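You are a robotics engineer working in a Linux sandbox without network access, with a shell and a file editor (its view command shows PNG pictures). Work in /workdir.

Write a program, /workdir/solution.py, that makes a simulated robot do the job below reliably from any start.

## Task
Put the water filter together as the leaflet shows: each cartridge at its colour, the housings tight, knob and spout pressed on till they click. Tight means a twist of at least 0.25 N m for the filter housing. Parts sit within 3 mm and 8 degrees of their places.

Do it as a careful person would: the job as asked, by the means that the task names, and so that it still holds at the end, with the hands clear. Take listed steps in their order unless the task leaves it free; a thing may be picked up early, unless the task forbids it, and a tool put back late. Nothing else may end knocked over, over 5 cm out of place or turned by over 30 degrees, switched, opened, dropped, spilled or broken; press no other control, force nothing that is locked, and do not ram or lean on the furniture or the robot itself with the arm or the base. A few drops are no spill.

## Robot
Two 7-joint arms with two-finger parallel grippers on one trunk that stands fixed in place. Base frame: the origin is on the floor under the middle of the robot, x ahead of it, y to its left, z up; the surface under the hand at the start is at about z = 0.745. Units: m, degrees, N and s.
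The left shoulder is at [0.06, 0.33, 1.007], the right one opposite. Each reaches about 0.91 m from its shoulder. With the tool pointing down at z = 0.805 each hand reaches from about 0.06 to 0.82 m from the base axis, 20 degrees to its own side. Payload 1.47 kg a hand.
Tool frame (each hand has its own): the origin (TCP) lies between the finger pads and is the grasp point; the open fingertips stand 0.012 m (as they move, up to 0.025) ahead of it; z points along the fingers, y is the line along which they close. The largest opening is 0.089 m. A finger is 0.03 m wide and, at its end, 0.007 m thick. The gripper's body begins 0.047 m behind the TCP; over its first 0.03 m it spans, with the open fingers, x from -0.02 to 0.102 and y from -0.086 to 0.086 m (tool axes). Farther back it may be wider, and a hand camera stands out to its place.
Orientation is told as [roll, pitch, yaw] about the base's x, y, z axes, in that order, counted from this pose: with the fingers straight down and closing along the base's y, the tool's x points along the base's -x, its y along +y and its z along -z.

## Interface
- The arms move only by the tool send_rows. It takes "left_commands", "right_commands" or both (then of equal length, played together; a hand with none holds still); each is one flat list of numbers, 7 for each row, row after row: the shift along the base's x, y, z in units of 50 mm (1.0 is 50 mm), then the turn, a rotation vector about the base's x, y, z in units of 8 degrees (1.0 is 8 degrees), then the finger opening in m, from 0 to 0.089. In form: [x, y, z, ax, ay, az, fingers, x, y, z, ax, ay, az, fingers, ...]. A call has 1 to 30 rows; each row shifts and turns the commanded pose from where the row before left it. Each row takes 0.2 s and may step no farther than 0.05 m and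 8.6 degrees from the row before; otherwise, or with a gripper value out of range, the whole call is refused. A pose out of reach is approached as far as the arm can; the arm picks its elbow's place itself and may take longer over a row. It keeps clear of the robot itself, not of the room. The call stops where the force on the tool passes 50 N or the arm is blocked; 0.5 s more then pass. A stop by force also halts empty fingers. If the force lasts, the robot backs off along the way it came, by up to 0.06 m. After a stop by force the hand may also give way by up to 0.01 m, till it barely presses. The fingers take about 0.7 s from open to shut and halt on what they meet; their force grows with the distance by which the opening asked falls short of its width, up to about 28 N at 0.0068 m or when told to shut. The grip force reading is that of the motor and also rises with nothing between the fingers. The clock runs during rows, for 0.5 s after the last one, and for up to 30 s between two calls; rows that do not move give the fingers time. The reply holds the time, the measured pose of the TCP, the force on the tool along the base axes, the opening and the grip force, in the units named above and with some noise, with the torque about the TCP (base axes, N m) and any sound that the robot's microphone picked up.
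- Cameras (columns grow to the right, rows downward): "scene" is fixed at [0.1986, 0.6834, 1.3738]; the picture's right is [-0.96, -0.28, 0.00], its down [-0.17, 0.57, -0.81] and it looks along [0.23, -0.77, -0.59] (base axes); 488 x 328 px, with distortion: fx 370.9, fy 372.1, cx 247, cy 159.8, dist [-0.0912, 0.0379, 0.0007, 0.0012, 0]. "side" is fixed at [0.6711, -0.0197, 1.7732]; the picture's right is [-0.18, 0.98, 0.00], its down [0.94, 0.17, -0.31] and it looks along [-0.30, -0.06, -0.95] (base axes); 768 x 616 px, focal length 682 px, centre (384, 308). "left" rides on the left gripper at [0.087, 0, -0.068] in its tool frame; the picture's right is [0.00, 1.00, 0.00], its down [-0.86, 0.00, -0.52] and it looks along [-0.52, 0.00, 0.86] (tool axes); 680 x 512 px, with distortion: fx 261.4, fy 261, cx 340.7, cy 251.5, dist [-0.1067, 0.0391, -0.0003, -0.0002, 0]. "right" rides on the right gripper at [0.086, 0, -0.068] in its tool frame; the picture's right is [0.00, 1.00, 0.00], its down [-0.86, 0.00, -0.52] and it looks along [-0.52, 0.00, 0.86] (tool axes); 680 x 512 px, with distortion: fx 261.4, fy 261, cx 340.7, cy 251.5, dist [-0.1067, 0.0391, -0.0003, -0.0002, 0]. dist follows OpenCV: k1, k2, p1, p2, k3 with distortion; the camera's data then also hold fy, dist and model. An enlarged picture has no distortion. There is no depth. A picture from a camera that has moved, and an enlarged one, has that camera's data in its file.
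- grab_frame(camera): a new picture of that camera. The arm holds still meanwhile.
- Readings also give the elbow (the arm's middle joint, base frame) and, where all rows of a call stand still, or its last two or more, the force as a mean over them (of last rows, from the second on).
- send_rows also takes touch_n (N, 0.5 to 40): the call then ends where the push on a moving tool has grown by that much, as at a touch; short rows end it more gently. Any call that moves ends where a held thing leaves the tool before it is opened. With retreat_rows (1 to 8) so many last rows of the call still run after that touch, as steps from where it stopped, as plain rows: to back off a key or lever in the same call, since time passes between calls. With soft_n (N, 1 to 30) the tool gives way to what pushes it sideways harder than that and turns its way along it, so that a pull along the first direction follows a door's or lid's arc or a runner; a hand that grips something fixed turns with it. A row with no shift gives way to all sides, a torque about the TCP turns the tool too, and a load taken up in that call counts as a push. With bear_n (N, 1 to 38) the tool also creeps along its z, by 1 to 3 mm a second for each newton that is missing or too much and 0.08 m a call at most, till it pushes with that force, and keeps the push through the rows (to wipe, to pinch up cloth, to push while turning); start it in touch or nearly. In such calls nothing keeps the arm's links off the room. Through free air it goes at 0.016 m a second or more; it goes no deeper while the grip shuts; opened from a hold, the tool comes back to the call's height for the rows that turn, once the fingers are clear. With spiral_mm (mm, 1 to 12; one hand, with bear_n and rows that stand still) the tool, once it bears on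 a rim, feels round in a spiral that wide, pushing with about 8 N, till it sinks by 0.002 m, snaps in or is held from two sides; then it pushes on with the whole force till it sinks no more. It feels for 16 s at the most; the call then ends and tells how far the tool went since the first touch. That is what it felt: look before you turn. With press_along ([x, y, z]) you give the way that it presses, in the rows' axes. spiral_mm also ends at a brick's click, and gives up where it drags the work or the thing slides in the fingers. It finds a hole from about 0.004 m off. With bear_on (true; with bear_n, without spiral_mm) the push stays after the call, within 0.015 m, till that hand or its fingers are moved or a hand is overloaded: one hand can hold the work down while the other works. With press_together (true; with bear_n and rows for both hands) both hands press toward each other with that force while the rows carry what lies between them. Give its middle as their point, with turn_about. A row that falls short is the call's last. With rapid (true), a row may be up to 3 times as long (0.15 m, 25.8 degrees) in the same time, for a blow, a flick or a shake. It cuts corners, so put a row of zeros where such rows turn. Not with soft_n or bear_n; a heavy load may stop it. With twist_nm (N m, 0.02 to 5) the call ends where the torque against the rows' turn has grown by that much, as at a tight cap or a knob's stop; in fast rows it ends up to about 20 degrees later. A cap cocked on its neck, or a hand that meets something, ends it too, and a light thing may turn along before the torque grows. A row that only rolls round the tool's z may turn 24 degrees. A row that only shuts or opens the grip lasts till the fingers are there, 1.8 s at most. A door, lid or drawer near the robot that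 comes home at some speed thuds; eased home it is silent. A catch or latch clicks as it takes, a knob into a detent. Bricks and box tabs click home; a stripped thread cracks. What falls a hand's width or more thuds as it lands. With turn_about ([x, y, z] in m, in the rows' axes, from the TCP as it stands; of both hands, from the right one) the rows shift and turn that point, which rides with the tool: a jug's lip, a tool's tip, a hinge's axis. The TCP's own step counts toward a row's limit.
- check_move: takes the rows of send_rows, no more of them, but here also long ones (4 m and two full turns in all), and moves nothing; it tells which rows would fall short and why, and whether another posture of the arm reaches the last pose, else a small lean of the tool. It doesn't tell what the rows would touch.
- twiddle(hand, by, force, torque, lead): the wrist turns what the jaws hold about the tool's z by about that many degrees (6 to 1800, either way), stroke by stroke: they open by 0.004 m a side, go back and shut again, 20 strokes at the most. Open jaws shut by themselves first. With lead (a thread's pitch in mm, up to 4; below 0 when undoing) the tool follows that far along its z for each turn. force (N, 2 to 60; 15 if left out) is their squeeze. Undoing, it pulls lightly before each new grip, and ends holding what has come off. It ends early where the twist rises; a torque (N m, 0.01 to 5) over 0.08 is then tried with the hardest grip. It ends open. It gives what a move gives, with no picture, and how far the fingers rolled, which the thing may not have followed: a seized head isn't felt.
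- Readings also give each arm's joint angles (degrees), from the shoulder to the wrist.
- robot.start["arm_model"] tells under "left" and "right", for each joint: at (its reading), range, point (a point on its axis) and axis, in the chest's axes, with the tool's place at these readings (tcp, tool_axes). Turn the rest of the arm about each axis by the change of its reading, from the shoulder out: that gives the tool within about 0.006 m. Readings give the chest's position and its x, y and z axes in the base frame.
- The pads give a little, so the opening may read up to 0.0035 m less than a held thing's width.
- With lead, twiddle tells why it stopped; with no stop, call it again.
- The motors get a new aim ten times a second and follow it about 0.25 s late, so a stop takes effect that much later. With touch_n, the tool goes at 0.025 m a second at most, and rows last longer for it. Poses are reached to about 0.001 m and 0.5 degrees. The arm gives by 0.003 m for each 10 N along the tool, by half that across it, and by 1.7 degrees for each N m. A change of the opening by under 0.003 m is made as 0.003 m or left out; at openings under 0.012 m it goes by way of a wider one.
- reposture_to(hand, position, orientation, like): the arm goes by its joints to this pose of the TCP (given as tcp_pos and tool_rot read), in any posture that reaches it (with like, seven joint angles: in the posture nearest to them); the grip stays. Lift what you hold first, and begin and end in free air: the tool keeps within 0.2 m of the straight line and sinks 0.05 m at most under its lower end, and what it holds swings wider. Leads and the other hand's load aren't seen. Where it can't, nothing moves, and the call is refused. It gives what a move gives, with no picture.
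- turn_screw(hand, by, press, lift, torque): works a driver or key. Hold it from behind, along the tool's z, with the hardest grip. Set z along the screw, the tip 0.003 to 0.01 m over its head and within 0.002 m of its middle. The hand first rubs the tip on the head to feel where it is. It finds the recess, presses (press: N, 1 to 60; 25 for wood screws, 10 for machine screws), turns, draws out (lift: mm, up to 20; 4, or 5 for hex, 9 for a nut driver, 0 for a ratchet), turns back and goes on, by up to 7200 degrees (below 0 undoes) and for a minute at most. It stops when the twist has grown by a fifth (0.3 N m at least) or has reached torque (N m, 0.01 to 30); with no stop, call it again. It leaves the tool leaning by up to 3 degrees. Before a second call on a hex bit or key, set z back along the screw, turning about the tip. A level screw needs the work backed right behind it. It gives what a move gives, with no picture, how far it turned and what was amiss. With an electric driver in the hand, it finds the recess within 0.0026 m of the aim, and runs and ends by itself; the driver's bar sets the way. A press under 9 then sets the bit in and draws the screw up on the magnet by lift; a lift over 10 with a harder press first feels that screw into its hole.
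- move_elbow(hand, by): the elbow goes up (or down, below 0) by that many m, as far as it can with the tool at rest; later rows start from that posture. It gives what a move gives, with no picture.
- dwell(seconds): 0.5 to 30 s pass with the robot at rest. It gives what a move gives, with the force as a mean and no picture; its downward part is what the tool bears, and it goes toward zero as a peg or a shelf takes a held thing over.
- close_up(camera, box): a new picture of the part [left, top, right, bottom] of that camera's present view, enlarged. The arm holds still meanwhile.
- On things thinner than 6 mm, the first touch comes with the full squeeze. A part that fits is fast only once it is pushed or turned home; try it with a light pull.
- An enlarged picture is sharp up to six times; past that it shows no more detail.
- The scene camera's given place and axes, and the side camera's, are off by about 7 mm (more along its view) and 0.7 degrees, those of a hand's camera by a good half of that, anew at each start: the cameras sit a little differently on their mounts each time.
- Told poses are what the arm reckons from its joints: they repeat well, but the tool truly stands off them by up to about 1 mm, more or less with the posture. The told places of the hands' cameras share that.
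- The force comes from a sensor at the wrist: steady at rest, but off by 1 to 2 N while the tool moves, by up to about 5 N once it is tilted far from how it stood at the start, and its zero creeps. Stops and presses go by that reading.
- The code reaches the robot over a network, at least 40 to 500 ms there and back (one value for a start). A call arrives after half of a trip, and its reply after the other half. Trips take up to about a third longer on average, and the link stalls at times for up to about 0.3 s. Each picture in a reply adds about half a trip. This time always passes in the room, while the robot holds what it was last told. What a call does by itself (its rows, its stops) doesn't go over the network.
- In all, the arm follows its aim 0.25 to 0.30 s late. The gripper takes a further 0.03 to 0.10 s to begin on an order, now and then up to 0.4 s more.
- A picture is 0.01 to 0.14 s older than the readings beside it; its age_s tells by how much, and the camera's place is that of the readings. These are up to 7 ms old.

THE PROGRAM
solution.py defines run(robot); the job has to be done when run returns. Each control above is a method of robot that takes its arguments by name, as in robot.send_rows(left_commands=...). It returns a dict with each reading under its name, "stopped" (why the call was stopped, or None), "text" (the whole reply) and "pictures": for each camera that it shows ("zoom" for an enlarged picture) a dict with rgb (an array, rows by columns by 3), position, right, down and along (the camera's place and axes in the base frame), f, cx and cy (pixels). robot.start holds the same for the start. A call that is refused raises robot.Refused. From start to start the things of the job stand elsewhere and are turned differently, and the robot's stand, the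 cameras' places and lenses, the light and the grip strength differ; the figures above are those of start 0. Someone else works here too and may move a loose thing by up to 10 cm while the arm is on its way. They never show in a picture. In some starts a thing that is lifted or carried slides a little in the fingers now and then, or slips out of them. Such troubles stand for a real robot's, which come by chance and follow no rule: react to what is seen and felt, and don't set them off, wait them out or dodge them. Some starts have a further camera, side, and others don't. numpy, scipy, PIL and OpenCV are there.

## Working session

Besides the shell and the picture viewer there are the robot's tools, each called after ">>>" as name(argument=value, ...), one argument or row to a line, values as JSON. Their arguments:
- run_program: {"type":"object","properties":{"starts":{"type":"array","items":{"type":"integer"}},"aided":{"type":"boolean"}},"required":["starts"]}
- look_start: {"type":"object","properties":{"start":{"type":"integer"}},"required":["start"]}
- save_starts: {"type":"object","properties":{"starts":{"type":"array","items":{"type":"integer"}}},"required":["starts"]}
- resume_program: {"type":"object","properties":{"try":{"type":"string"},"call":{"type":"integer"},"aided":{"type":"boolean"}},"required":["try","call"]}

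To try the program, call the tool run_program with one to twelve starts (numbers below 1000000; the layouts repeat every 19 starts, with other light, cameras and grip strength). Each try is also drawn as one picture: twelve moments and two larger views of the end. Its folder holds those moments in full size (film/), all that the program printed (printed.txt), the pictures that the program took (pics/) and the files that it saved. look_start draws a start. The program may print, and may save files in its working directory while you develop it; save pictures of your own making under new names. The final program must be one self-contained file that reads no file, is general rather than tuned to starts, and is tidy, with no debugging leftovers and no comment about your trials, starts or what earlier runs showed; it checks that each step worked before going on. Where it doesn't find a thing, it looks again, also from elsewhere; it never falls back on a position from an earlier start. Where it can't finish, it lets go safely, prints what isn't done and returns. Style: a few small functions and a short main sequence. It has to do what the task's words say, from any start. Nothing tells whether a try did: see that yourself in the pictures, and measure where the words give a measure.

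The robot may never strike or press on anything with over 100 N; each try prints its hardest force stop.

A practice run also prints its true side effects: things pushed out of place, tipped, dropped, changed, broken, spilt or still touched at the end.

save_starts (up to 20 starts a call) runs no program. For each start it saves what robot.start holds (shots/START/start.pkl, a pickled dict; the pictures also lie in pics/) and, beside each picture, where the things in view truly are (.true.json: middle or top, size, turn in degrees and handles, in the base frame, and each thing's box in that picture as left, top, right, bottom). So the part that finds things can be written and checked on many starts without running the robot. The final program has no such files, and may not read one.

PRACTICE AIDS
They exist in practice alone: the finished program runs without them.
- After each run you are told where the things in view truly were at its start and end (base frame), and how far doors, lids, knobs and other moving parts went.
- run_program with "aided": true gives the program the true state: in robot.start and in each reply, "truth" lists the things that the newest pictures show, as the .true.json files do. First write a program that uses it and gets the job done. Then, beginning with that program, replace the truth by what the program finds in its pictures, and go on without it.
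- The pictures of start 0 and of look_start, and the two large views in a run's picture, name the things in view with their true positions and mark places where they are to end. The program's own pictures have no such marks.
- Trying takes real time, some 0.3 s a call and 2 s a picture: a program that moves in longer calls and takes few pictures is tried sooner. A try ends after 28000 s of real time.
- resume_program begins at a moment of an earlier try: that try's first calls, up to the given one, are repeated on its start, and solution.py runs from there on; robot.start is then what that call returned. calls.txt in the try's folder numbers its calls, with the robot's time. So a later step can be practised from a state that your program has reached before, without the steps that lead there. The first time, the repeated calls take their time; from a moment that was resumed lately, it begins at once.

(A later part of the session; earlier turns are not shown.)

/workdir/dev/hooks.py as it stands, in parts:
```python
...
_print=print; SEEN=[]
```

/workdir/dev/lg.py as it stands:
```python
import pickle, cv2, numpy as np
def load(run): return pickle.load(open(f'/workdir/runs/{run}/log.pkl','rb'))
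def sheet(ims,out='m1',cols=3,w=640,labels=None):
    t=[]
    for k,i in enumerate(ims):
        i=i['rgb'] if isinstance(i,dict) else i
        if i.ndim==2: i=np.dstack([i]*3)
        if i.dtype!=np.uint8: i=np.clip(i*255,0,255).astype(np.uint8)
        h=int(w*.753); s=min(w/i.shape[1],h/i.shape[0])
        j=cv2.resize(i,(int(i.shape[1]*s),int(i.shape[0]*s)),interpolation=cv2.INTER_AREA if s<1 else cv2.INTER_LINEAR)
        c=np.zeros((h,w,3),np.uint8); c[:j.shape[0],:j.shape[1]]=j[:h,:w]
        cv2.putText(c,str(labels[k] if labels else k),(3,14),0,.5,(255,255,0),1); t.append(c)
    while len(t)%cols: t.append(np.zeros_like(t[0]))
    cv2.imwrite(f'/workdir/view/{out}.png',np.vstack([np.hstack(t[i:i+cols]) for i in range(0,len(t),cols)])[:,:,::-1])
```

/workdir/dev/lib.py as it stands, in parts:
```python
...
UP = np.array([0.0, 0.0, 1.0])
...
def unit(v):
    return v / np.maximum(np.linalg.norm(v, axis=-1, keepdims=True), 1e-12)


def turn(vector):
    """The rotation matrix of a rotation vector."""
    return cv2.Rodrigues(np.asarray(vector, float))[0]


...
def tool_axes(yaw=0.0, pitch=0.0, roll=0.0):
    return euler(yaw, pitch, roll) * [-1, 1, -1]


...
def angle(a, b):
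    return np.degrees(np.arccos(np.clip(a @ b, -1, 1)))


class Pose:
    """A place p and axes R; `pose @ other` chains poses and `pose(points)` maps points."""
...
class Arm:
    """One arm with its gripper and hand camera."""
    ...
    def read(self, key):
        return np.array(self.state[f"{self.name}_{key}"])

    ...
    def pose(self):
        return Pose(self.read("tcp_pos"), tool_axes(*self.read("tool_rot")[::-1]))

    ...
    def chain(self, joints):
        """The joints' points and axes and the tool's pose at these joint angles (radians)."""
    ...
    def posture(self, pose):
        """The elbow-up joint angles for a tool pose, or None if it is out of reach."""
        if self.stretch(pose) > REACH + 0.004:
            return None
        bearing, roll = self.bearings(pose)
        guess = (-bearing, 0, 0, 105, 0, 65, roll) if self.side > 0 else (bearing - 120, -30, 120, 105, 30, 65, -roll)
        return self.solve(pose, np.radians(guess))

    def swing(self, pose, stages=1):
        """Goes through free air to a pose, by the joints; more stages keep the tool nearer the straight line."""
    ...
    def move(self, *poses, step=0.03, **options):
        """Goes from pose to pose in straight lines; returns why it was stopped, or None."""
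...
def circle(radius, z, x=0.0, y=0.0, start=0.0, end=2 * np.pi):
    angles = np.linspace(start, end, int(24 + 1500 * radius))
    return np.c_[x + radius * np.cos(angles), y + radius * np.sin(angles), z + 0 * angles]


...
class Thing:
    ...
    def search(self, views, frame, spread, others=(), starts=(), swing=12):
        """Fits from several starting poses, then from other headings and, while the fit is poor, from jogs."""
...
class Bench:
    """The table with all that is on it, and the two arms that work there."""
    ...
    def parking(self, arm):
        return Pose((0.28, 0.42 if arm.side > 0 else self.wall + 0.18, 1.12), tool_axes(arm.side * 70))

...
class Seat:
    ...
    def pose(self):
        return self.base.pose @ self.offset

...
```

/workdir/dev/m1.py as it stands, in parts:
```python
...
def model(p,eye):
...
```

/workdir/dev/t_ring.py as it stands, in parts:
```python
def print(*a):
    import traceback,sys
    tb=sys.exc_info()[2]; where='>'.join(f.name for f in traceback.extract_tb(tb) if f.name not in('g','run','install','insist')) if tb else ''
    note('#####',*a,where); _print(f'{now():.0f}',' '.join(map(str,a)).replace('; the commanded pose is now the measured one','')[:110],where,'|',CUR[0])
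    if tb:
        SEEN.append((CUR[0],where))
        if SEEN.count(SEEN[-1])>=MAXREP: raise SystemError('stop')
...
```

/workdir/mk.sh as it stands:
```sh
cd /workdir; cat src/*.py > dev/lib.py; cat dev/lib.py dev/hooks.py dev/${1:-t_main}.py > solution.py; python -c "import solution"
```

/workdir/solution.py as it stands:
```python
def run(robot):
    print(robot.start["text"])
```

```bash
cd /workdir && cat src/*.py > solution.py && python - <<'E'
import glob,re
rows=[]
for f in glob.glob('runs/05[1-9]*/notes.txt'):
    L=open(f).read().splitlines(); cur=''
    for i,l in enumerate(L):
        if '=====' in l: cur=l.split()[-1]
        if 'choose' in l: arm='R' if ' right ' in l else 'L'
        m=re.search(r'low_way (\[.*?\]) (\[.*?\]) turn (\d+) elbow (\[.*?\])',l)
        if m:
            n=next((x for x in L[i+1:i+4] if ' carry ' in x),None)
            if n:
                e0=[float(x) for x in m.group(4)[1:-1].split()]
                e1=[float(x) for x in re.search(r'elbow \[(.*?)\]',n).group(1).split()]
                rows.append((arm,int(m.group(3)),cur[:4],e0[1],e1[1],re.search(r'j \[(.*?)\]',n).group(1).split()))
for r in sorted(rows):
    if r[0]=='R': print(r[:5],[round(float(x)) for x in r[5]])
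import collections
print(collections.Counter((r[2],r[1]//30*30) for r in rows if r[0]=='L'))
print([ (r[1],r[3],r[4]) for r in sorted(rows) if r[0]=='L' and r[1]>55])
E
```

```text
('R', 0, 'ring', -0.1511, -0.1157) [-95, -43, 121, 99, 41, 63, -28]
('R', 0, 'ring', -0.15, -0.105) [-96, -46, 122, 93, 42, 65, -25]
('R', 0, 'ring', -0.1058, -0.081) [-99, -56, 122, 75, 47, 73, -27]
('R', 10, 'ring', -0.2311, -0.2998) [-5, 24, 55, 118, -26, 51, 14]
('R', 10, 'ring', -0.1049, -0.084) [-96, -54, 120, 82, 48, 72, -21]
('R', 10, 'ring', -0.1029, -0.0992) [-103, -53, 119, 86, 48, 70, -22]
('R', 12, 'spou', -0.1591, -0.175) [-115, -35, 125, 91, 30, 70, 4]
('R', 13, 'spou', -0.158, -0.174) [-115, -35, 124, 91, 30, 70, 4]
('R', 20, 'ring', -0.083, -0.1231) [-92, -41, 115, 107, 43, 61, -35]
('R', 21, 'spou', -0.135, -0.198) [-105, -25, 121, 104, 24, 64, 8]
('R', 23, 'ring', -0.274, -0.2149) [-71, -18, 108, 130, 23, 47, -19]
('R', 24, 'ring', -0.2701, -0.212) [-71, -18, 108, 130, 24, 47, -19]
('R', 31, 'ring', -0.2799, -0.2998) [-5, 24, 55, 118, -26, 51, 15]
('R', 31, 'ring', -0.2799, -0.2998) [-5, 24, 55, 118, -26, 51, 15]
('R', 38, 'spou', -0.1561, -0.1509) [-86, -34, 104, 115, 39, 37, -1]
('R', 43, 'ring', -0.1079, -0.088) [-100, -56, 112, 88, 54, 73, -26]
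('R', 43, 'ring', -0.1079, -0.088) [-100, -56, 112, 88, 54, 73, -26]
('R', 44, 'ring', -0.279, -0.3292) [-27, 15, 66, 130, -18, 46, 12]
('R', 46, 'ring', -0.104, -0.0831) [-104, -60, 118, 73, 53, 76, -25]
('R', 46, 'ring', -0.104, -0.0831) [-104, -60, 118, 73, 53, 76, -25]
('R', 46, 'ring', -0.0871, -0.082) [-96, -55, 118, 82, 49, 72, -22]
('R', 46, 'ring', -0.0871, -0.082) [-96, -55, 118, 82, 49, 72, -22]
('R', 110, 'knob', -0.113, -0.094) [-94, -53, 104, 110, 70, 69, 82]
('R', 130, 'knob', -0.1941, -0.1199) [-84, -42, 103, 121, 64, 59, 85]
('R', 160, 'knob', -0.11, -0.073) [-91, -60, 98, 111, 77, 73, 90]
('R', 160, 'knob', -0.1099, -0.0739) [-91, -60, 98, 111, 76, 73, 90]
('R', 170, 'knob', -0.1501, -0.084) [-83, -55, 93, 125, 74, 70, 83]
Counter({('stop', 0): 8, ('ring', 0): 8, ('sedi', 0): 5, ('cera', 30): 4, ('stop', 30): 4, ('carb', 30): 3, ('ring', 30): 3, ('carb', 60): 2, ('ring', 180): 1, ('cera', 60): 1, ('stop', 90): 1})
[(60, 0.327, 0.2799), (60, 0.3291, 0.2811), (80, 0.3051, 0.2471), (110, 0.3691, 0.2951), (180, 0.1942, 0.1759)]
```

```bash
cd /workdir/dev && cat > t_elb.py <<'E'
import pickle,sys,numpy as np
from lib import *
class Rb: pass
rb=Rb(); rb.start=pickle.load(open('../shots/103/start.pkl','rb'))
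A=Arm(rb,'right'); print(A.model['range'].tolist())
def swivel(j):
    p,_,_=A.chain(np.radians(j)); line=unit(p[4]-p[0]); left=unit(np.cross(UP,line)); up=np.cross(line,left); e=p[3]-p[0]
    return np.degrees(np.arctan2(e@left,e@up))
if __name__=='__main__':
  for run in sys.argv[1:]:
    T=pickle.load(open(f'../runs/{run}/track.pkl','rb')); last=99; t=0
    for r in T:
        if r['arm']=='right':
            s=swivel(r['j'])
            if r['control'][:4]!='repo' and abs(s-last)>4: print(r['c'],f'{last:.0f}->{s:.0f}',f'{r["t"]-t:.0f}s',r['p'].round(2),f'tilt {angle(r["R"][:,2],-UP):.0f}',r['elbow'].round(2),lj.round().astype(int) if last!=99 else '',r['j'].round().astype(int),r['who'].split('>')[-5:-2])
            last=s; lj=r['j']
        t=r['t']
  print(swivel(np.array([-34.4, 10.7, 58.2, 135.4, -17.5, 27.2, 6.8])),swivel(np.array([-5, 24, 55, 118, -26, 51, 14])),swivel(np.array([61.5,-25.8,-31.3,123.7,-13.4,79.,-144.7])))
  P=Pose([0.4989,-0.1278,0.8504],tool_axes(-149.6,12.7,0.5))
  for p in ([0.395,-0.133,1.05],[0.395,-0.133,0.78],[0.395,-0.133,0.89],[0.499,-0.128,0.89],[0.499,-0.128,0.85]):
    j=A.posture(Pose(p,P.R)); print(p,None if j is None else (np.degrees(j).round(),A.chain(j)[0][3].round(2)))
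E
python t_elb.py 059_start103 059_start97 | cut -c1-190
```

```text
[[-175.0, 175.0], [-116.0, 118.0], [-175.0, 175.0], [-3.0, 181.0], [-175.0, 175.0], [-95.0, 178.0], [-175.0, 175.0]]
2 99->-19 2s [ 0.4  -0.19  1.05] tilt 0 [ 0.04 -0.42  1.29]  [  62  -26  -31  124  -13   79 -145] ['survey', 'rise', 'go']
83 36->45 7s [0.51 0.13 0.85] tilt 0 [ 0.14 -0.08  1.15] [-67 -38 109 115  43  59 -28] [-99 -56 122  75  47  73 -27] ['put', 'carry', 'go']
96 32->27 11s [ 0.37 -0.02  0.82] tilt 0 [ 0.04 -0.17  1.26] [-38 -27  67 107  24  84 -16] [-64 -28 107 132  38  46 -23] ['approach', 'travel', 'go']
106 26->38 8s [0.51 0.05 0.85] tilt 0 [ 0.13 -0.1   1.19] [-57 -25  99 131  34  50 -21] [-96 -46 122  93  42  65 -25] ['put', 'carry', 'go']
442 37->41 4s [ 0.66 -0.28  1.11] tilt 0 [ 0.27 -0.27  1.2 ] [-142  -55  132   83   44   62   70] [-152  -42  124   44   35  106   80] ['travel', 'rise', 'go']
489 36->59 78s [0.53 0.04 0.92] tilt 1 [ 0.12 -0.08  1.16] [-98 -40 120  88  36  73 -34] [-91 -57  99  87  56  84  82] ['_run_module_as_main']
511 35->26 4s [ 0.51 -0.21  1.11] tilt 30 [ 0.1  -0.24  1.29] [-117  -39  115  126   76   69  -51] [-86 -21  70 102  48  96 -19] ['travel', 'rise', 'go']
570 33->29 12s [ 0.4  -0.12  0.82] tilt 12 [ 0.06 -0.17  1.26] [-51 -27  69 104  16  95 -46] [-72 -29 104 132  27  56 -48] ['approach', 'travel', 'go']
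580 28->56 8s [ 0.5  -0.13  0.84] tilt 12 [ 0.08 -0.08  1.17] [-55 -26  84 130  21  65 -45] [-83 -55  93 125  74  70  83] ['put', 'carry', 'go']
2 99->-29 1s [ 0.42 -0.18  1.08] tilt 0 [ 0.08 -0.44  1.28]  [  82  -28  -46  115  -20   86 -139] ['survey', 'rise', 'go']
51 40->36 2s [0.57 0.05 0.96] tilt 0 [ 0.18 -0.14  1.2 ] [-122  -46  128   45   35  100   30] [-112  -44  127   69   34   82   26] ['prepare', 'calibrate', 'go']
53 36->41 3s [0.57 0.05 1.07] tilt 0 [ 0.22 -0.15  1.19] [-112  -44  127   69   34   82   26] [-122  -46  127   45   36  100   30] ['calibrate', 'rise', 'go']
502 38->44 4s [ 0.69 -0.25  1.11] tilt 30 [ 0.26 -0.2   1.19] [-136  -55  131   94   14   40  -16] [-136  -46  122   48   10   92  -18] ['travel', 'rise', 'go']
577 39->51 4s [ 0.55 -0.08  0.84] tilt 12 [ 0.13 -0.09  1.17] [-99 -42 113 107  41  74 -13] [-94 -53 104 110  70  69  82] ['put', 'carry', 'go']
-9.245499274723496 -19.92029455079489 -18.531526434383302
[0.395, -0.133, 1.05] (array([-22., -39.,  40., 132.,  29.,  69., -24.]), array([-0.07, -0.24,  1.26]))
[0.395, -0.133, 0.78] (array([-59., -36.,  99., 149.,  75.,  32., -52.]), array([ 0.01, -0.15,  1.24]))
[0.395, -0.133, 0.89] (array([-33., -37.,  64., 149.,  48.,  45., -35.]), array([-0.05, -0.21,  1.26]))
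[0.499, -0.128, 0.89] (array([-70., -33.,  90., 130.,  50.,  47., -41.]), array([ 0.05, -0.16,  1.25]))
[0.499, -0.128, 0.85] (array([-76., -35.,  99., 132.,  56.,  43., -45.]), array([ 0.07, -0.15,  1.24]))
```

```bash
cd /workdir && cat > solution.py <<'E'
def show(tag, r):
    print(tag, r["time_s"], r["right_tcp_pos"], r["right_elbow"], r["right_joint angles"], [l for l in r["text"].split("\n") if "leant" in l or "hardest" in l], r["stopped"])
def run(robot):
    print(robot.start["text"][-400:])
    show("dwell", robot.dwell(seconds=1))
    show("still", robot.send_rows(right_commands=[0,0,0,0,0,0,0.089]*3))
    for i in range(5):
        show("y", robot.send_rows(right_commands=[0,0.2,0,0,0,0,0.089]))
E
```

```text
(no output)
```

>>> run_program(
  starts=[103],
)

```text
start 103: the program ran to its end; ended at 10 s after 7 calls; force stops 0; side effects: none; picture: runs/061_start103/film.png
truly, at the start (base frame, m): seal ring middle [0.406, 0.135, 0.758], turned -5.0 degrees; sediment cartridge middle [0.666, 0.225, 0.792], turned 140.0 degrees; cartridge stopper middle [0.634, 0.155, 0.757], turned -107.0 degrees; seal ring middle [0.398, 0.049, 0.758], turned -5.0 degrees; carbon cartridge middle [0.554, 0.319, 0.792], turned -155.0 degrees; cartridge stopper middle [0.467, 0.268, 0.757], turned -94.0 degrees; seal ring middle [0.389, -0.038, 0.758], turned -5.0 degrees; ceramic cartridge middle [0.374, 0.264, 0.792], turned 18.0 degrees; cartridge stopper middle [0.617, 0.328, 0.757], turned -97.0 degrees; filter housing middle [0.687, -0.292, 0.771], turned 0.0 degrees; filter housing middle [0.555, -0.333, 0.771], turned 78.0 degrees; filter housing middle [0.501, -0.206, 0.771], turned -89.0 degrees; swan spout middle [0.636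, -0.025, 0.835], turned -101.0 degrees; tap knob middle [0.395, -0.133, 0.755], turned -122.0 degrees; seal rest middle [0.398, 0.049, 0.75], turned -95.0 degrees; spout stand middle [0.639, -0.01, 0.759], turned -101.0 degrees
truly, at the end (base frame, m): seal ring middle [0.406, 0.135, 0.758], turned -5.0 degrees; sediment cartridge middle [0.666, 0.225, 0.792], turned 140.0 degrees; cartridge stopper middle [0.634, 0.155, 0.757], turned -107.0 degrees; seal ring middle [0.398, 0.049, 0.758], turned -5.0 degrees; carbon cartridge middle [0.554, 0.319, 0.792], turned -155.0 degrees; cartridge stopper middle [0.467, 0.268, 0.757], turned -94.0 degrees; seal ring middle [0.389, -0.038, 0.758], turned -5.0 degrees; ceramic cartridge middle [0.374, 0.264, 0.792], turned 18.0 degrees; cartridge stopper middle [0.617, 0.328, 0.757], turned -97.0 degrees; filter housing middle [0.687, -0.292, 0.771], turned 0.0 degrees; filter housing middle [0.555, -0.333, 0.771], turned 78.0 degrees; filter housing middle [0.501, -0.206, 0.771], turned -89.0 degrees; swan spout middle [0.636, -0.025, 0.835], turned -101.0 degrees; tap knob middle [0.395, -0.133, 0.755], turned -122.0 degrees; seal rest middle [0.398, 0.049, 0.75], turned -95.0 degrees; spout stand middle [0.639, -0.01, 0.759], turned -101.0 degrees
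1.284]
right_tcp_pos: [0.4022, -0.2288, 1.0513]
right_tool_rot: [0.0, -0.1, 0.0]
right_wrist_force: [0.0, 0.0, 0.0]
right_wrist_torque: [0.0, 0.0, 0.0]
right_opening: 0.0888
right_grip_force: 0.1
right_joint angles: [65.5, -32.0, -37.8, 125.5, -19.3, 81.3, -144.8]
right_elbow: [0.0391, -0.4529, 1.277]
chest position: [0.0, 0.0, 1.007]
chest axes: [[1.0, 0.0, 0.0], [0.0, 1.0, 0.0], [0.0, 0.0, 1.0]]
dwell 1.8 [0.4022, -0.2289, 1.0513] [0.0391, -0.4529, 1.277] [65.5, -32.0, -37.8, 125.5, -19.3, 81.3, -144.8] [] None
still 3.4 [0.4022, -0.2288, 1.0513] [0.0391, -0.4529, 1.277] [65.5, -32.0, -37.8, 125.5, -19.3, 81.3, -144.8] [] None
y 4.5 [0.4029, -0.2185, 1.0512] [0.043, -0.4481, 1.28] [66.1, -30.9, -37.4, 125.0, -18.5, 80.8, -144.1] [] None
y 5.7 [0.4022, -0.2087, 1.0514] [0.046, -0.443, 1.282] [66.7, -29.9, -37.0, 124.7, -17.8, 80.4, -143.4] [] None
y 6.9 [0.4021, -0.1984, 1.0512] [0.0491, -0.4381, 1.284] [67.3, -28.7, -36.7, 124.1, -17.0, 80.0, -142.8] [] None
y 8.1 [0.4021, -0.19, 1.0521] [0.051, -0.4331, 1.286] [67.8, -27.7, -36.4, 123.6, -16.3, 79.6, -142.2] ['the right forearm leant on something, up to 22 N'] None
y 10.2 [0.402, -0.1834, 1.0522] [0.043, -0.4169, 1.2911] [61.4, -25.3, -31.0, 123.5, -12.9, 78.5, -144.4] ['the right forearm leant on something, up to 41 N'] stopped in row 1 (right hand): the arm was blocked; the commanded pose is now the measured one
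```

```bash
cd /workdir && cat src/*.py > solution.py && python - <<'E'
import json,pickle,numpy as np,cv2
out=[]
for st in(103,):
    s=pickle.load(open(f'shots/{st}/start.pkl','rb'))
    for n in('left','right','scene'):
        P=s['pictures'][n]; im=np.uint8(255*(P['rgb'][...,::-1]/255)**0.6).copy(); im=cv2.resize(im,None,fx=1.5,fy=1.5)
        R=np.array([P['right'],P['down'],P['along']]); d=P.get('dist',[0,0])
        def pr(p):
            l=R@(np.array(p)-P['position'])
            if l[2]<0.02: return None
            f=l[:2]/l[2]; q=f@f
            if q>4: return None
            return tuple(np.int32(1.5*(f*(1+d[0]*q+d[1]*q*q)*P['f']+[P['cx'],P['cy']])))
        for x,c in((0.10,(0,0,255)),(0.15,(0,255,0)),(0.2,(255,0,0))):
            for z in np.arange(0,1.4,0.02):
                p=pr((x,-0.46,z))
                if p: cv2.circle(im,p,1,c,-1)
        for x in np.arange(0,1,0.02):
            p=pr((x,-0.46,0))
            if p: cv2.circle(im,p,1,(0,255,255),-1)
        out.append(im)
a=out[0][:330,:500]; b=out[1][:330,:500]; c=out[2][:492,350:732]
im=np.zeros((660,500+382,3),np.uint8); im[:330,:500]=a; im[330:,:500]=b; im[:492,500:]=c
cv2.imwrite('view/m1.png',cv2.resize(im,None,fx=1.5,fy=1.5))
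E
```

```text
(no output)
```

View /workdir/view/m1.png

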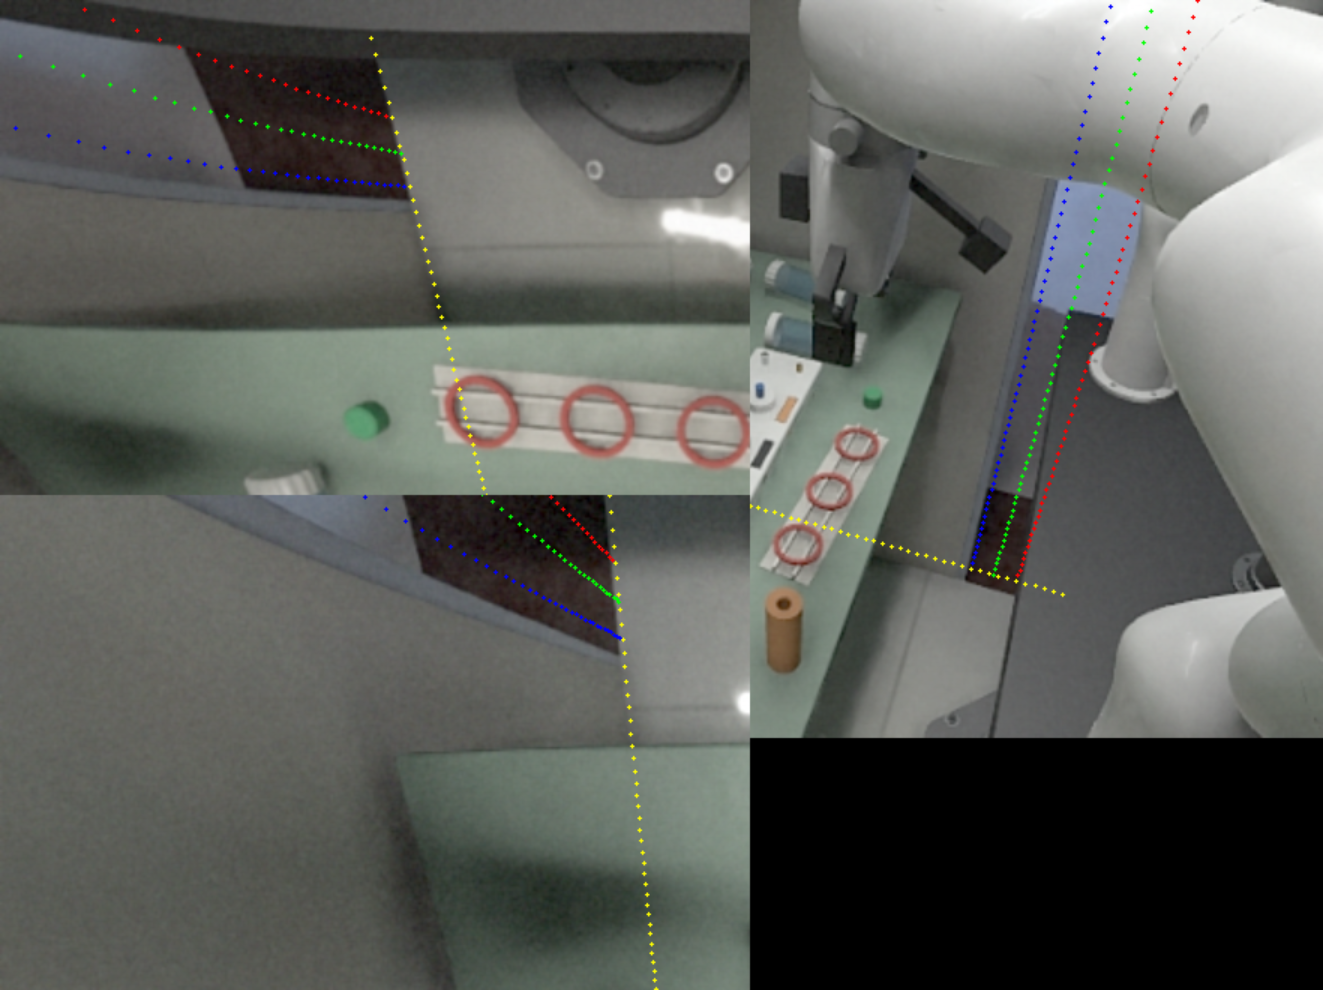

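```bash
cd /workdir/dev && cat > t_elb2.py <<'E'
from t_elb import *
s=rb.start; P=s['pictures']['side']; im=np.uint8(255*(P['rgb'][...,::-1]/255)**0.9).copy(); im=np.pad(im,((0,350),(0,250),(0,0)))
R=np.array([P['right'],P['down'],P['along']])
def pr(p):
    l=R@(np.array(p)-P['position']); return tuple(np.int32(l[:2]/l[2]*P['f']+[P['cx'],P['cy']]))
for z in np.arange(0,1.6,0.02): cv2.circle(im,pr((0.22,-0.46,z)),2 if abs(z-1.3)>0.005 else 5,(255,0,0),-1)
for x in np.arange(0.22,1,0.02): cv2.circle(im,pr((x,-0.46,1.35)),2,(0,255,255),-1)
for j,c in(([65.5,-32,-37.8,125.5,-19.3,81.3,-144.8],(0,0,255)),([67.8,-27.7,-36.4,123.6,-16.3,79.6,-142.2],(0,160,0)),([-34.4,10.7,58.2,135.4,-17.5,27.2,6.8],(255,0,255))):
    p,a,t=A.chain(np.radians(j)); print(p.round(3)[2:].tolist(),a[3].round(2),a[4].round(2))
    pts=[p[0],p[3],p[4]-a[4]*((p[4]-p[3])@a[4]),p[4],p[6],t.p]
    for u,v in zip(pts,pts[1:]): cv2.line(im,pr(u),pr(v),c,2)
    cv2.line(im,pr(p[3]-0.1*a[3]),pr(p[3]+0.1*a[3]),c,1)
cv2.imwrite('../view/m1.png',im[250:,250:])
E
python t_elb2.py
```

```text
[[-175.0, 175.0], [-116.0, 118.0], [-175.0, 175.0], [-3.0, 181.0], [-175.0, 175.0], [-95.0, 178.0], [-175.0, 175.0]]
[[-0.004, -0.471, 1.256], [0.039, -0.453, 1.278], [0.34, -0.272, 1.298], [0.34, -0.272, 1.298], [0.402, -0.228, 1.201]] [-0.5   0.8   0.32] [ 0.81  0.57 -0.15]
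[[0.008, -0.456, 1.266], [0.052, -0.433, 1.286], [0.342, -0.237, 1.298], [0.342, -0.237, 1.298], [0.403, -0.19, 1.201]] [-0.55  0.79  0.28] [ 0.78  0.6  -0.18]
[[0.105, -0.361, 1.295], [0.153, -0.339, 1.29], [0.392, -0.199, 1.075], [0.392, -0.199, 1.075], [0.47, -0.144, 0.997]] [-0.39  0.91  0.16] [ 0.53  0.36 -0.77]
```

View /workdir/view/m1.png

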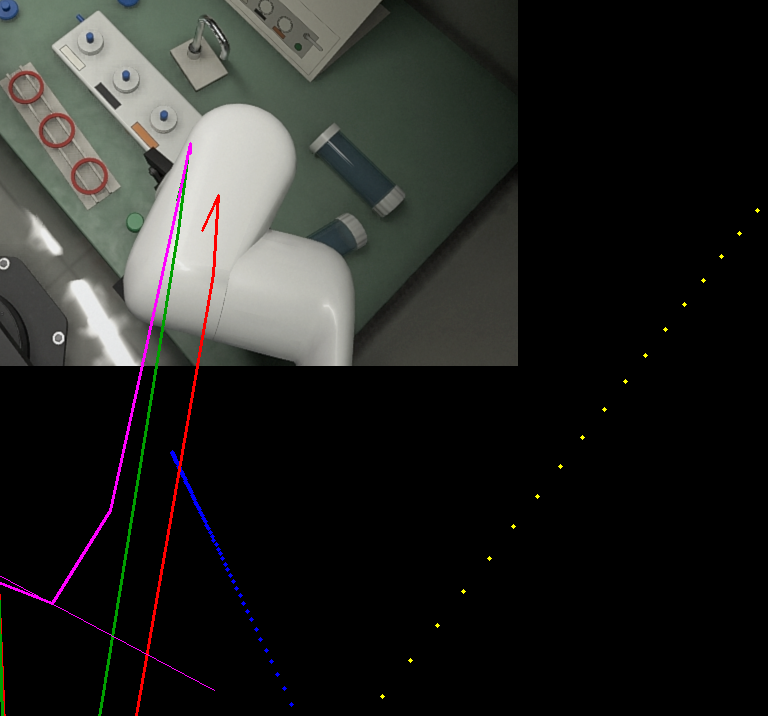

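```bash
cd /workdir && cat > dev/t_drift.py <<'E'
def swivel(A):
    p,_,_=A.chain(np.radians(A.read('joint angles'))); line=unit(p[4]-p[0]); left=unit(np.cross(UP,line)); up=np.cross(line,left); e=p[3]-p[0]
    return np.degrees(np.arctan2(e@left,e@up))
def run(robot):
    b=Bench(robot); L,A=b.arms
    def show(t): _print(t,A.pose.p.round(2),f'sw {swivel(A):.0f}',A.read('elbow').round(2),A.read('joint angles').round().astype(int),[l for l in A.state['text'].split('\n') if 'leant' in l or 'elbow' in l[12:]])
    A.swing(Pose((0.6,-0.2,1.09),tool_axes(-180,15))); show('first')
    L.swing(b.parking(L))
    R=tool_axes(-149.6,12.7,0.5)
    for sw in(35,50):
        A.swivel=np.radians(sw)
        A.swing(Pose((0.395,-0.133,1.06),R)); show('swing')
        for p in((0.395,-0.133,0.95),(0.395,-0.133,0.87),(0.395,-0.133,0.80),(0.395,-0.133,0.89),(0.43,-0.13,0.89),(0.465,-0.13,0.89),(0.499,-0.128,0.89),(0.499,-0.128,1.06)):
            A.move(Pose(p,R),touch_n=10); show('  ')
            if A.read('elbow')[1]<-0.29: break
        A.move(Pose((*A.pose.p[:2],1.06),R)); show('up')
E
sh mk.sh t_drift
```

```text
(no output)
```

>>> run_program(
  starts=[103],
)

```text
start 103: the program ran to its end; ended at 76 s after 21 calls; force stops 0; side effects: none; picture: runs/062_start103/film.png
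truly, at the start (base frame, m): seal ring middle [0.406, 0.135, 0.758], turned -5.0 degrees; sediment cartridge middle [0.666, 0.225, 0.792], turned 140.0 degrees; cartridge stopper middle [0.634, 0.155, 0.757], turned -107.0 degrees; seal ring middle [0.398, 0.049, 0.758], turned -5.0 degrees; carbon cartridge middle [0.554, 0.319, 0.792], turned -155.0 degrees; cartridge stopper middle [0.467, 0.268, 0.757], turned -94.0 degrees; seal ring middle [0.389, -0.038, 0.758], turned -5.0 degrees; ceramic cartridge middle [0.374, 0.264, 0.792], turned 18.0 degrees; cartridge stopper middle [0.617, 0.328, 0.757], turned -97.0 degrees; filter housing middle [0.687, -0.292, 0.771], turned 0.0 degrees; filter housing middle [0.555, -0.333, 0.771], turned 78.0 degrees; filter housing middle [0.501, -0.206, 0.771], turned -89.0 degrees; swan spout middle [0.636, -0.025, 0.835], turned -101.0 degrees; tap knob middle [0.395, -0.133, 0.755], turned -122.0 degrees; seal rest middle [0.398, 0.049, 0.75], turned -95.0 degrees; spout stand middle [0.639, -0.01, 0.759], turned -101.0 degrees
truly, at the end (base frame, m): seal ring middle [0.406, 0.135, 0.758], turned -5.0 degrees; sediment cartridge middle [0.666, 0.225, 0.792], turned 140.0 degrees; cartridge stopper middle [0.634, 0.155, 0.757], turned -107.0 degrees; seal ring middle [0.398, 0.049, 0.758], turned -5.0 degrees; carbon cartridge middle [0.554, 0.319, 0.792], turned -155.0 degrees; cartridge stopper middle [0.467, 0.268, 0.757], turned -94.0 degrees; seal ring middle [0.389, -0.038, 0.758], turned -5.0 degrees; ceramic cartridge middle [0.374, 0.264, 0.792], turned 18.0 degrees; cartridge stopper middle [0.617, 0.328, 0.757], turned -97.0 degrees; filter housing middle [0.687, -0.292, 0.771], turned 0.0 degrees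; filter housing middle [0.555, -0.333, 0.771], turned 78.0 degrees; filter housing middle [0.501, -0.206, 0.771], turned -89.0 degrees; swan spout middle [0.636, -0.025, 0.835], turned -101.0 degrees; tap knob middle [0.395, -0.133, 0.755], turned -122.0 degrees; spout stand middle [0.639, -0.01, 0.759], turned -101.0 degrees; seal rest middle [0.398, 0.049, 0.75], turned -95.0 degrees
first [ 0.6  -0.2   1.09] sw 34 [ 0.11 -0.2   1.27] [-91 -27  88  96  28  70  -5] []
swing [ 0.39 -0.13  1.06] sw 35 [-0.07 -0.24  1.26] [-21 -39  39 130  28  70 -24] []
   [ 0.39 -0.13  0.95] sw 29 [-0.05 -0.25  1.27] [-20 -34  47 145  33  52 -25] []
   [ 0.39 -0.13  0.87] sw 21 [-0.01 -0.25  1.29] [-23 -24  57 152  36  34 -26] []
   [ 0.4  -0.13  0.8 ] sw 6 [ 0.08 -0.28  1.3 ] [-44  -6  78 156  18  13 -13] []
   [ 0.4  -0.13  0.89] sw 24 [-0.02 -0.25  1.28] [-22 -27  54 150  35  38 -25] []
   [ 0.43 -0.13  0.89] sw 17 [ 0.02 -0.26  1.29] [-29 -19  58 145  29  36 -23] []
   [ 0.46 -0.13  0.89] sw 10 [ 0.06 -0.27  1.3 ] [-37 -11  63 140  19  33 -18] []
   [ 0.5  -0.13  0.89] sw -3 [ 0.12 -0.32  1.3 ] [-49   3  74 134  -4  33  -3] []
up [ 0.5  -0.13  1.06] sw 21 [ 0.04 -0.25  1.29] [-41 -19  57 115  21  64 -21] []
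swing [ 0.39 -0.13  1.06] sw 47 [-0.07 -0.2   1.24] [-33 -46  45 130  37  75 -31] []
   [ 0.4  -0.13  0.95] sw 42 [-0.07 -0.2   1.24] [-33 -44  56 143  44  59 -34] []
   [ 0.39 -0.13  0.87] sw 35 [-0.04 -0.2   1.26] [-36 -36  69 150  52  42 -37] []
   [ 0.39 -0.13  0.8 ] sw 23 [ 0.03 -0.2   1.27] [-53 -23  93 152  57  24 -41] []
   [ 0.4  -0.13  0.89] sw 36 [-0.05 -0.2   1.26] [-33 -37  64 149  49  46 -36] []
   [ 0.43 -0.13  0.89] sw 31 [-0.   -0.2   1.27] [-43 -31  71 143  45  43 -35] []
   [ 0.46 -0.13  0.89] sw 27 [ 0.03 -0.2   1.27] [-55 -26  80 138  42  41 -34] []
   [ 0.5  -0.13  0.89] sw 24 [ 0.07 -0.2   1.28] [-70 -23  92 131  39  41 -34] []
   [ 0.5  -0.13  1.06] sw 33 [ 0.03 -0.21  1.28] [-54 -28  65 114  32  69 -29] []
up [ 0.5  -0.13  1.06] sw 33 [ 0.03 -0.2   1.27] [-54 -28  65 114  32  69 -29] []
```

```bash
cd /workdir && cat src/*.py > solution.py; cd dev && cat > t_elb3.py <<'E'
from t_elb import *
def follow(A,j,pose,w=np.ones(7),n=8):
    start=A.chain(j)[2]; rv=Rotation.from_matrix(pose.R@start.R.T).as_rotvec()
    for s in list(np.arange(1,n+1)/n)+[1]:
        goal=Pose(start.p+s*(pose.p-start.p),turn(s*rv)@start.R)
        points,axes,tool=A.chain(j)
        J=np.c_[np.cross(axes,tool.p-points),axes].T
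        j=j+w*(np.linalg.pinv(J*w)@np.r_[goal.p-tool.p,Rotation.from_matrix(goal.R@tool.R.T).as_rotvec()])
    return j
if __name__=='__main__':
    R=tool_axes(-149.6,12.7,0.5)
    for j0 in([-21,-39,39,130,28,70,-24],[-33,-46,45,130,37,75,-31]):
        j=np.radians(j0)
        for p in((0.395,-0.133,0.95),(0.395,-0.133,0.87),(0.395,-0.133,0.80),(0.395,-0.133,0.89),(0.43,-0.13,0.89),(0.465,-0.13,0.89),(0.499,-0.128,0.89),(0.499,-0.128,1.06)):
            j=follow(A,j,Pose(p,R)); print(p,f'{swivel(np.degrees(j)):.0f}',A.chain(j)[0][3].round(2),np.degrees(j).round().astype(int))
    for run in('059_start103','059_start97'):
        T=[r for r in pickle.load(open(f'../runs/{run}/track.pkl','rb')) if r['arm']=='right']; E=[]
        for a,b in zip(T,T[1:]):
            if b['control']=='send_rows' and np.linalg.norm(a['p']-b['p'])>0.05:
                j=follow(A,np.radians(a['j']),Pose(b['p'],b['R']),n=12); E.append((np.linalg.norm(A.chain(j)[0][3]-b['elbow']),np.linalg.norm(a['elbow']-b['elbow'])))
        E=np.array(E); print(len(E),np.percentile(E,[50,90,100],axis=0).round(3).tolist())
E
python t_elb3.py
```

```text
[[-175.0, 175.0], [-116.0, 118.0], [-175.0, 175.0], [-3.0, 181.0], [-175.0, 175.0], [-95.0, 178.0], [-175.0, 175.0]]
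(0.395, -0.133, 0.95) 30 [-0.06 -0.25  1.27] [-21 -35  47 145  34  52 -26]
(0.395, -0.133, 0.87) 21 [-0.01 -0.25  1.29] [-24 -24  57 152  36  34 -26]
(0.395, -0.133, 0.8) 6 [ 0.08 -0.28  1.3 ] [-45  -6  80 156  20  13 -14]
(0.395, -0.133, 0.89) 24 [-0.02 -0.25  1.28] [-22 -28  54 150  36  39 -26]
(0.43, -0.13, 0.89) 18 [ 0.02 -0.25  1.29] [-30 -20  59 145  29  36 -24]
(0.465, -0.13, 0.89) 11 [ 0.06 -0.27  1.3 ] [-40 -11  66 140  20  34 -19]
(0.499, -0.128, 0.89) -3 [ 0.12 -0.32  1.3 ] [-49   3  74 134  -3  33  -3]
(0.499, -0.128, 1.06) 22 [ 0.04 -0.25  1.29] [-44 -20  59 115  22  65 -22]
(0.395, -0.133, 0.95) 42 [-0.07 -0.2   1.24] [-32 -44  56 144  45  59 -34]
(0.395, -0.133, 0.87) 35 [-0.04 -0.2   1.26] [-37 -36  69 150  52  43 -37]
(0.395, -0.133, 0.8) 24 [ 0.03 -0.2   1.27] [-53 -24  93 152  58  25 -41]
(0.395, -0.133, 0.89) 37 [-0.05 -0.2   1.25] [-34 -38  65 149  50  47 -36]
(0.43, -0.13, 0.89) 32 [-0.01 -0.2   1.26] [-44 -32  71 143  46  44 -36]
(0.465, -0.13, 0.89) 28 [ 0.03 -0.2   1.27] [-55 -27  80 138  42  42 -35]
(0.499, -0.128, 0.89) 26 [ 0.07 -0.2   1.27] [-69 -24  92 131  40  41 -35]
(0.499, -0.128, 1.06) 33 [ 0.03 -0.2   1.28] [-55 -29  65 114  32  69 -29]
42 [[0.002, 0.048], [0.003, 0.103], [0.01, 0.161]]
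28 [[0.002, 0.04], [0.003, 0.082], [0.004, 0.215]]
```

```bash
cd /workdir/dev && cat t_low.py && cat ds.py | head -60
```

```text
import sys,time,t_plan
from ds import *
for i in map(int,sys.argv[1:]):
    b=t_plan.from_truth(i); o=f'{i}:'; cpu=0
    for s in t_plan.seats(b):
        C=[t for t in b.loose if t.shape is s.shape]
        if not C: b.fitted.append(s.part); continue
        try: t,a,g,G=choose(b,C,GRIPS[s.shape],b.arms,s)
        except Trouble: o+=' BLOCKED'; b.fitted.append(s.part); continue
        b.loose.remove(t)
        if g.fitting:
            a.held,a.hold,a.style=t,G.inverse(),g
            tw=s.stance(b,a,g,a.hold)[1]; goal=s.pose@tw@G+s.hover*UP; t0=time.time()
            w=low_way(b,a,t.pose@G,goal); cpu=max(cpu,time.time()-t0); a.held=None
            o+=f' {s.shape.name[:3]}'+(f'{w[0].p[2]*100:.0f}' if w else '--')
        s.part.pose=s.pose+-s.drop*UP; b.fitted.append(s.part)
    print(o,f'cpu {cpu:.1f}',flush=True)
from lib import *
from lg import *
import json,glob
class FA:
    def __init__(s,p,R,w,name): s.pose=Pose(p,R); s.w=w; s.mount=CAMERA; s.doubt=.008; s.name=name
    def read(s,k): return s.w
def truth(i):
    T={}
    for j in (i%19,i%19+19):
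        for f in glob.glob(f'/workdir/shots/{j}/pics/*.true.json'):
            for t in json.load(open(f))['things']: T[(t['name'],round(t['centre'][0],2),round(t['centre'][1],2))]=t
    return list(T.values())
def startviews(i):
    s=pickle.load(open(f'/workdir/shots/{i}/start.pkl','rb'))
    class Rb: start=s
    out=[]
    for n in('left','right'):
        v=View(Arm(Rb,n),s['pictures'][n]); v.rgb=s['pictures'][n]['rgb']; v.truth=json.load(open(f'/workdir/shots/{i}/pics/000_{n}.true.json'))['things']; out.append(v)
    return out
def survey(run):
    out=[];arms={}
    for P in load(run):
        a=arms.setdefault(P['arm'],FA(P['p'],P['R'],P['opening'],P['arm'])); a.pose=Pose(P['p'],P['R']); a.w=P['opening']
        v=View(a,P); v.rgb=P['rgb']; v.truth=P.get('truth'); out.append(v)
    return out
def oldlog(run):
    out=[];arms={}
    for P in load(run):
        n=P['cam']; r=P['r']; a=arms.setdefault(n,FA((0,0,0),np.eye(3),0,n)); a.doubt=.003
        a.pose=Pose(r[n+'_tcp_pos'],tool_axes(*r[n+'_tool_rot'][::-1])); a.w=r[n+'_opening']
        v=View(a,P); v.rgb=P['rgb']; v.tag=P['tag']; v.truth=r.get('truth'); out.append(v)
    return out
def draw(v,things,reach=.001,others=()):
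    im=v.rgb.copy()
    if np.median(im)<70: im=np.clip(im*(90/np.median(im)),0,255).astype(np.uint8)
    for t in things:
        m=t.match(v,reach,others)
        if not m: continue
        _,p,px,n,f=m[0]
        u=v.project(t.pose(p)); m=np.abs(((u-px)*n).sum(1))
        for a,ok,mm in zip(u,f,m): cv2.circle(im,(int(a[0]*8),int(a[1]*8)),12,(255,255,0) if ok and mm<.0004 else (255,0,255),-1,cv2.LINE_AA,3)
    return im
def views(run,final=True):
    out=[];arms={}
    try: more=pickle.load(open(f'/workdir/runs/{run}/more.pkl','rb'))
    except Exception: more={}
    for P in load(run):
        P['rgb']=cv2.imdecode(P['jpg'],1)
        a=arms.setdefault(P['arm'],FA(P['p'],P['R'],P['opening'],P['arm'])); a.pose=Pose(P['p'],P['R']); a.w=P['opening']; a.mount=Pose(*P['mount']); a.doubt=.003
        v=View(a,P); v.rgb=P['rgb']; v.log=P; out.append(v)
    for n,m in more.get('mounts',{}).items(): arms[n].mount=Pose(*m)
    return out,more
def bench(i):
    s=pickle.load(open(f'/workdir/shots/{i%38}/start.pkl','rb'))
    class Rb: start=s
    return Bench(Rb)
def topmap(b,extra=()):
    im=np.zeros((560,900,3),np.uint8); f=lambda p:(int((.7-p[1])/.0015),int((1.05-p[0])/.0015))
    for P,c in [(b.clutter,(1,1,1))]+[(t.pose(t.shape.cloud),(.3,1,.3)) for t in b.loose+b.fitted]+[(e,(1,.3,.3)) for e in extra]:
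        for p in P[np.argsort(P[:,2])]: cv2.circle(im,f(p),2,tuple(float(x*min(255,60+(p[2]-TABLE)*1100)) for x in c),-1)
```

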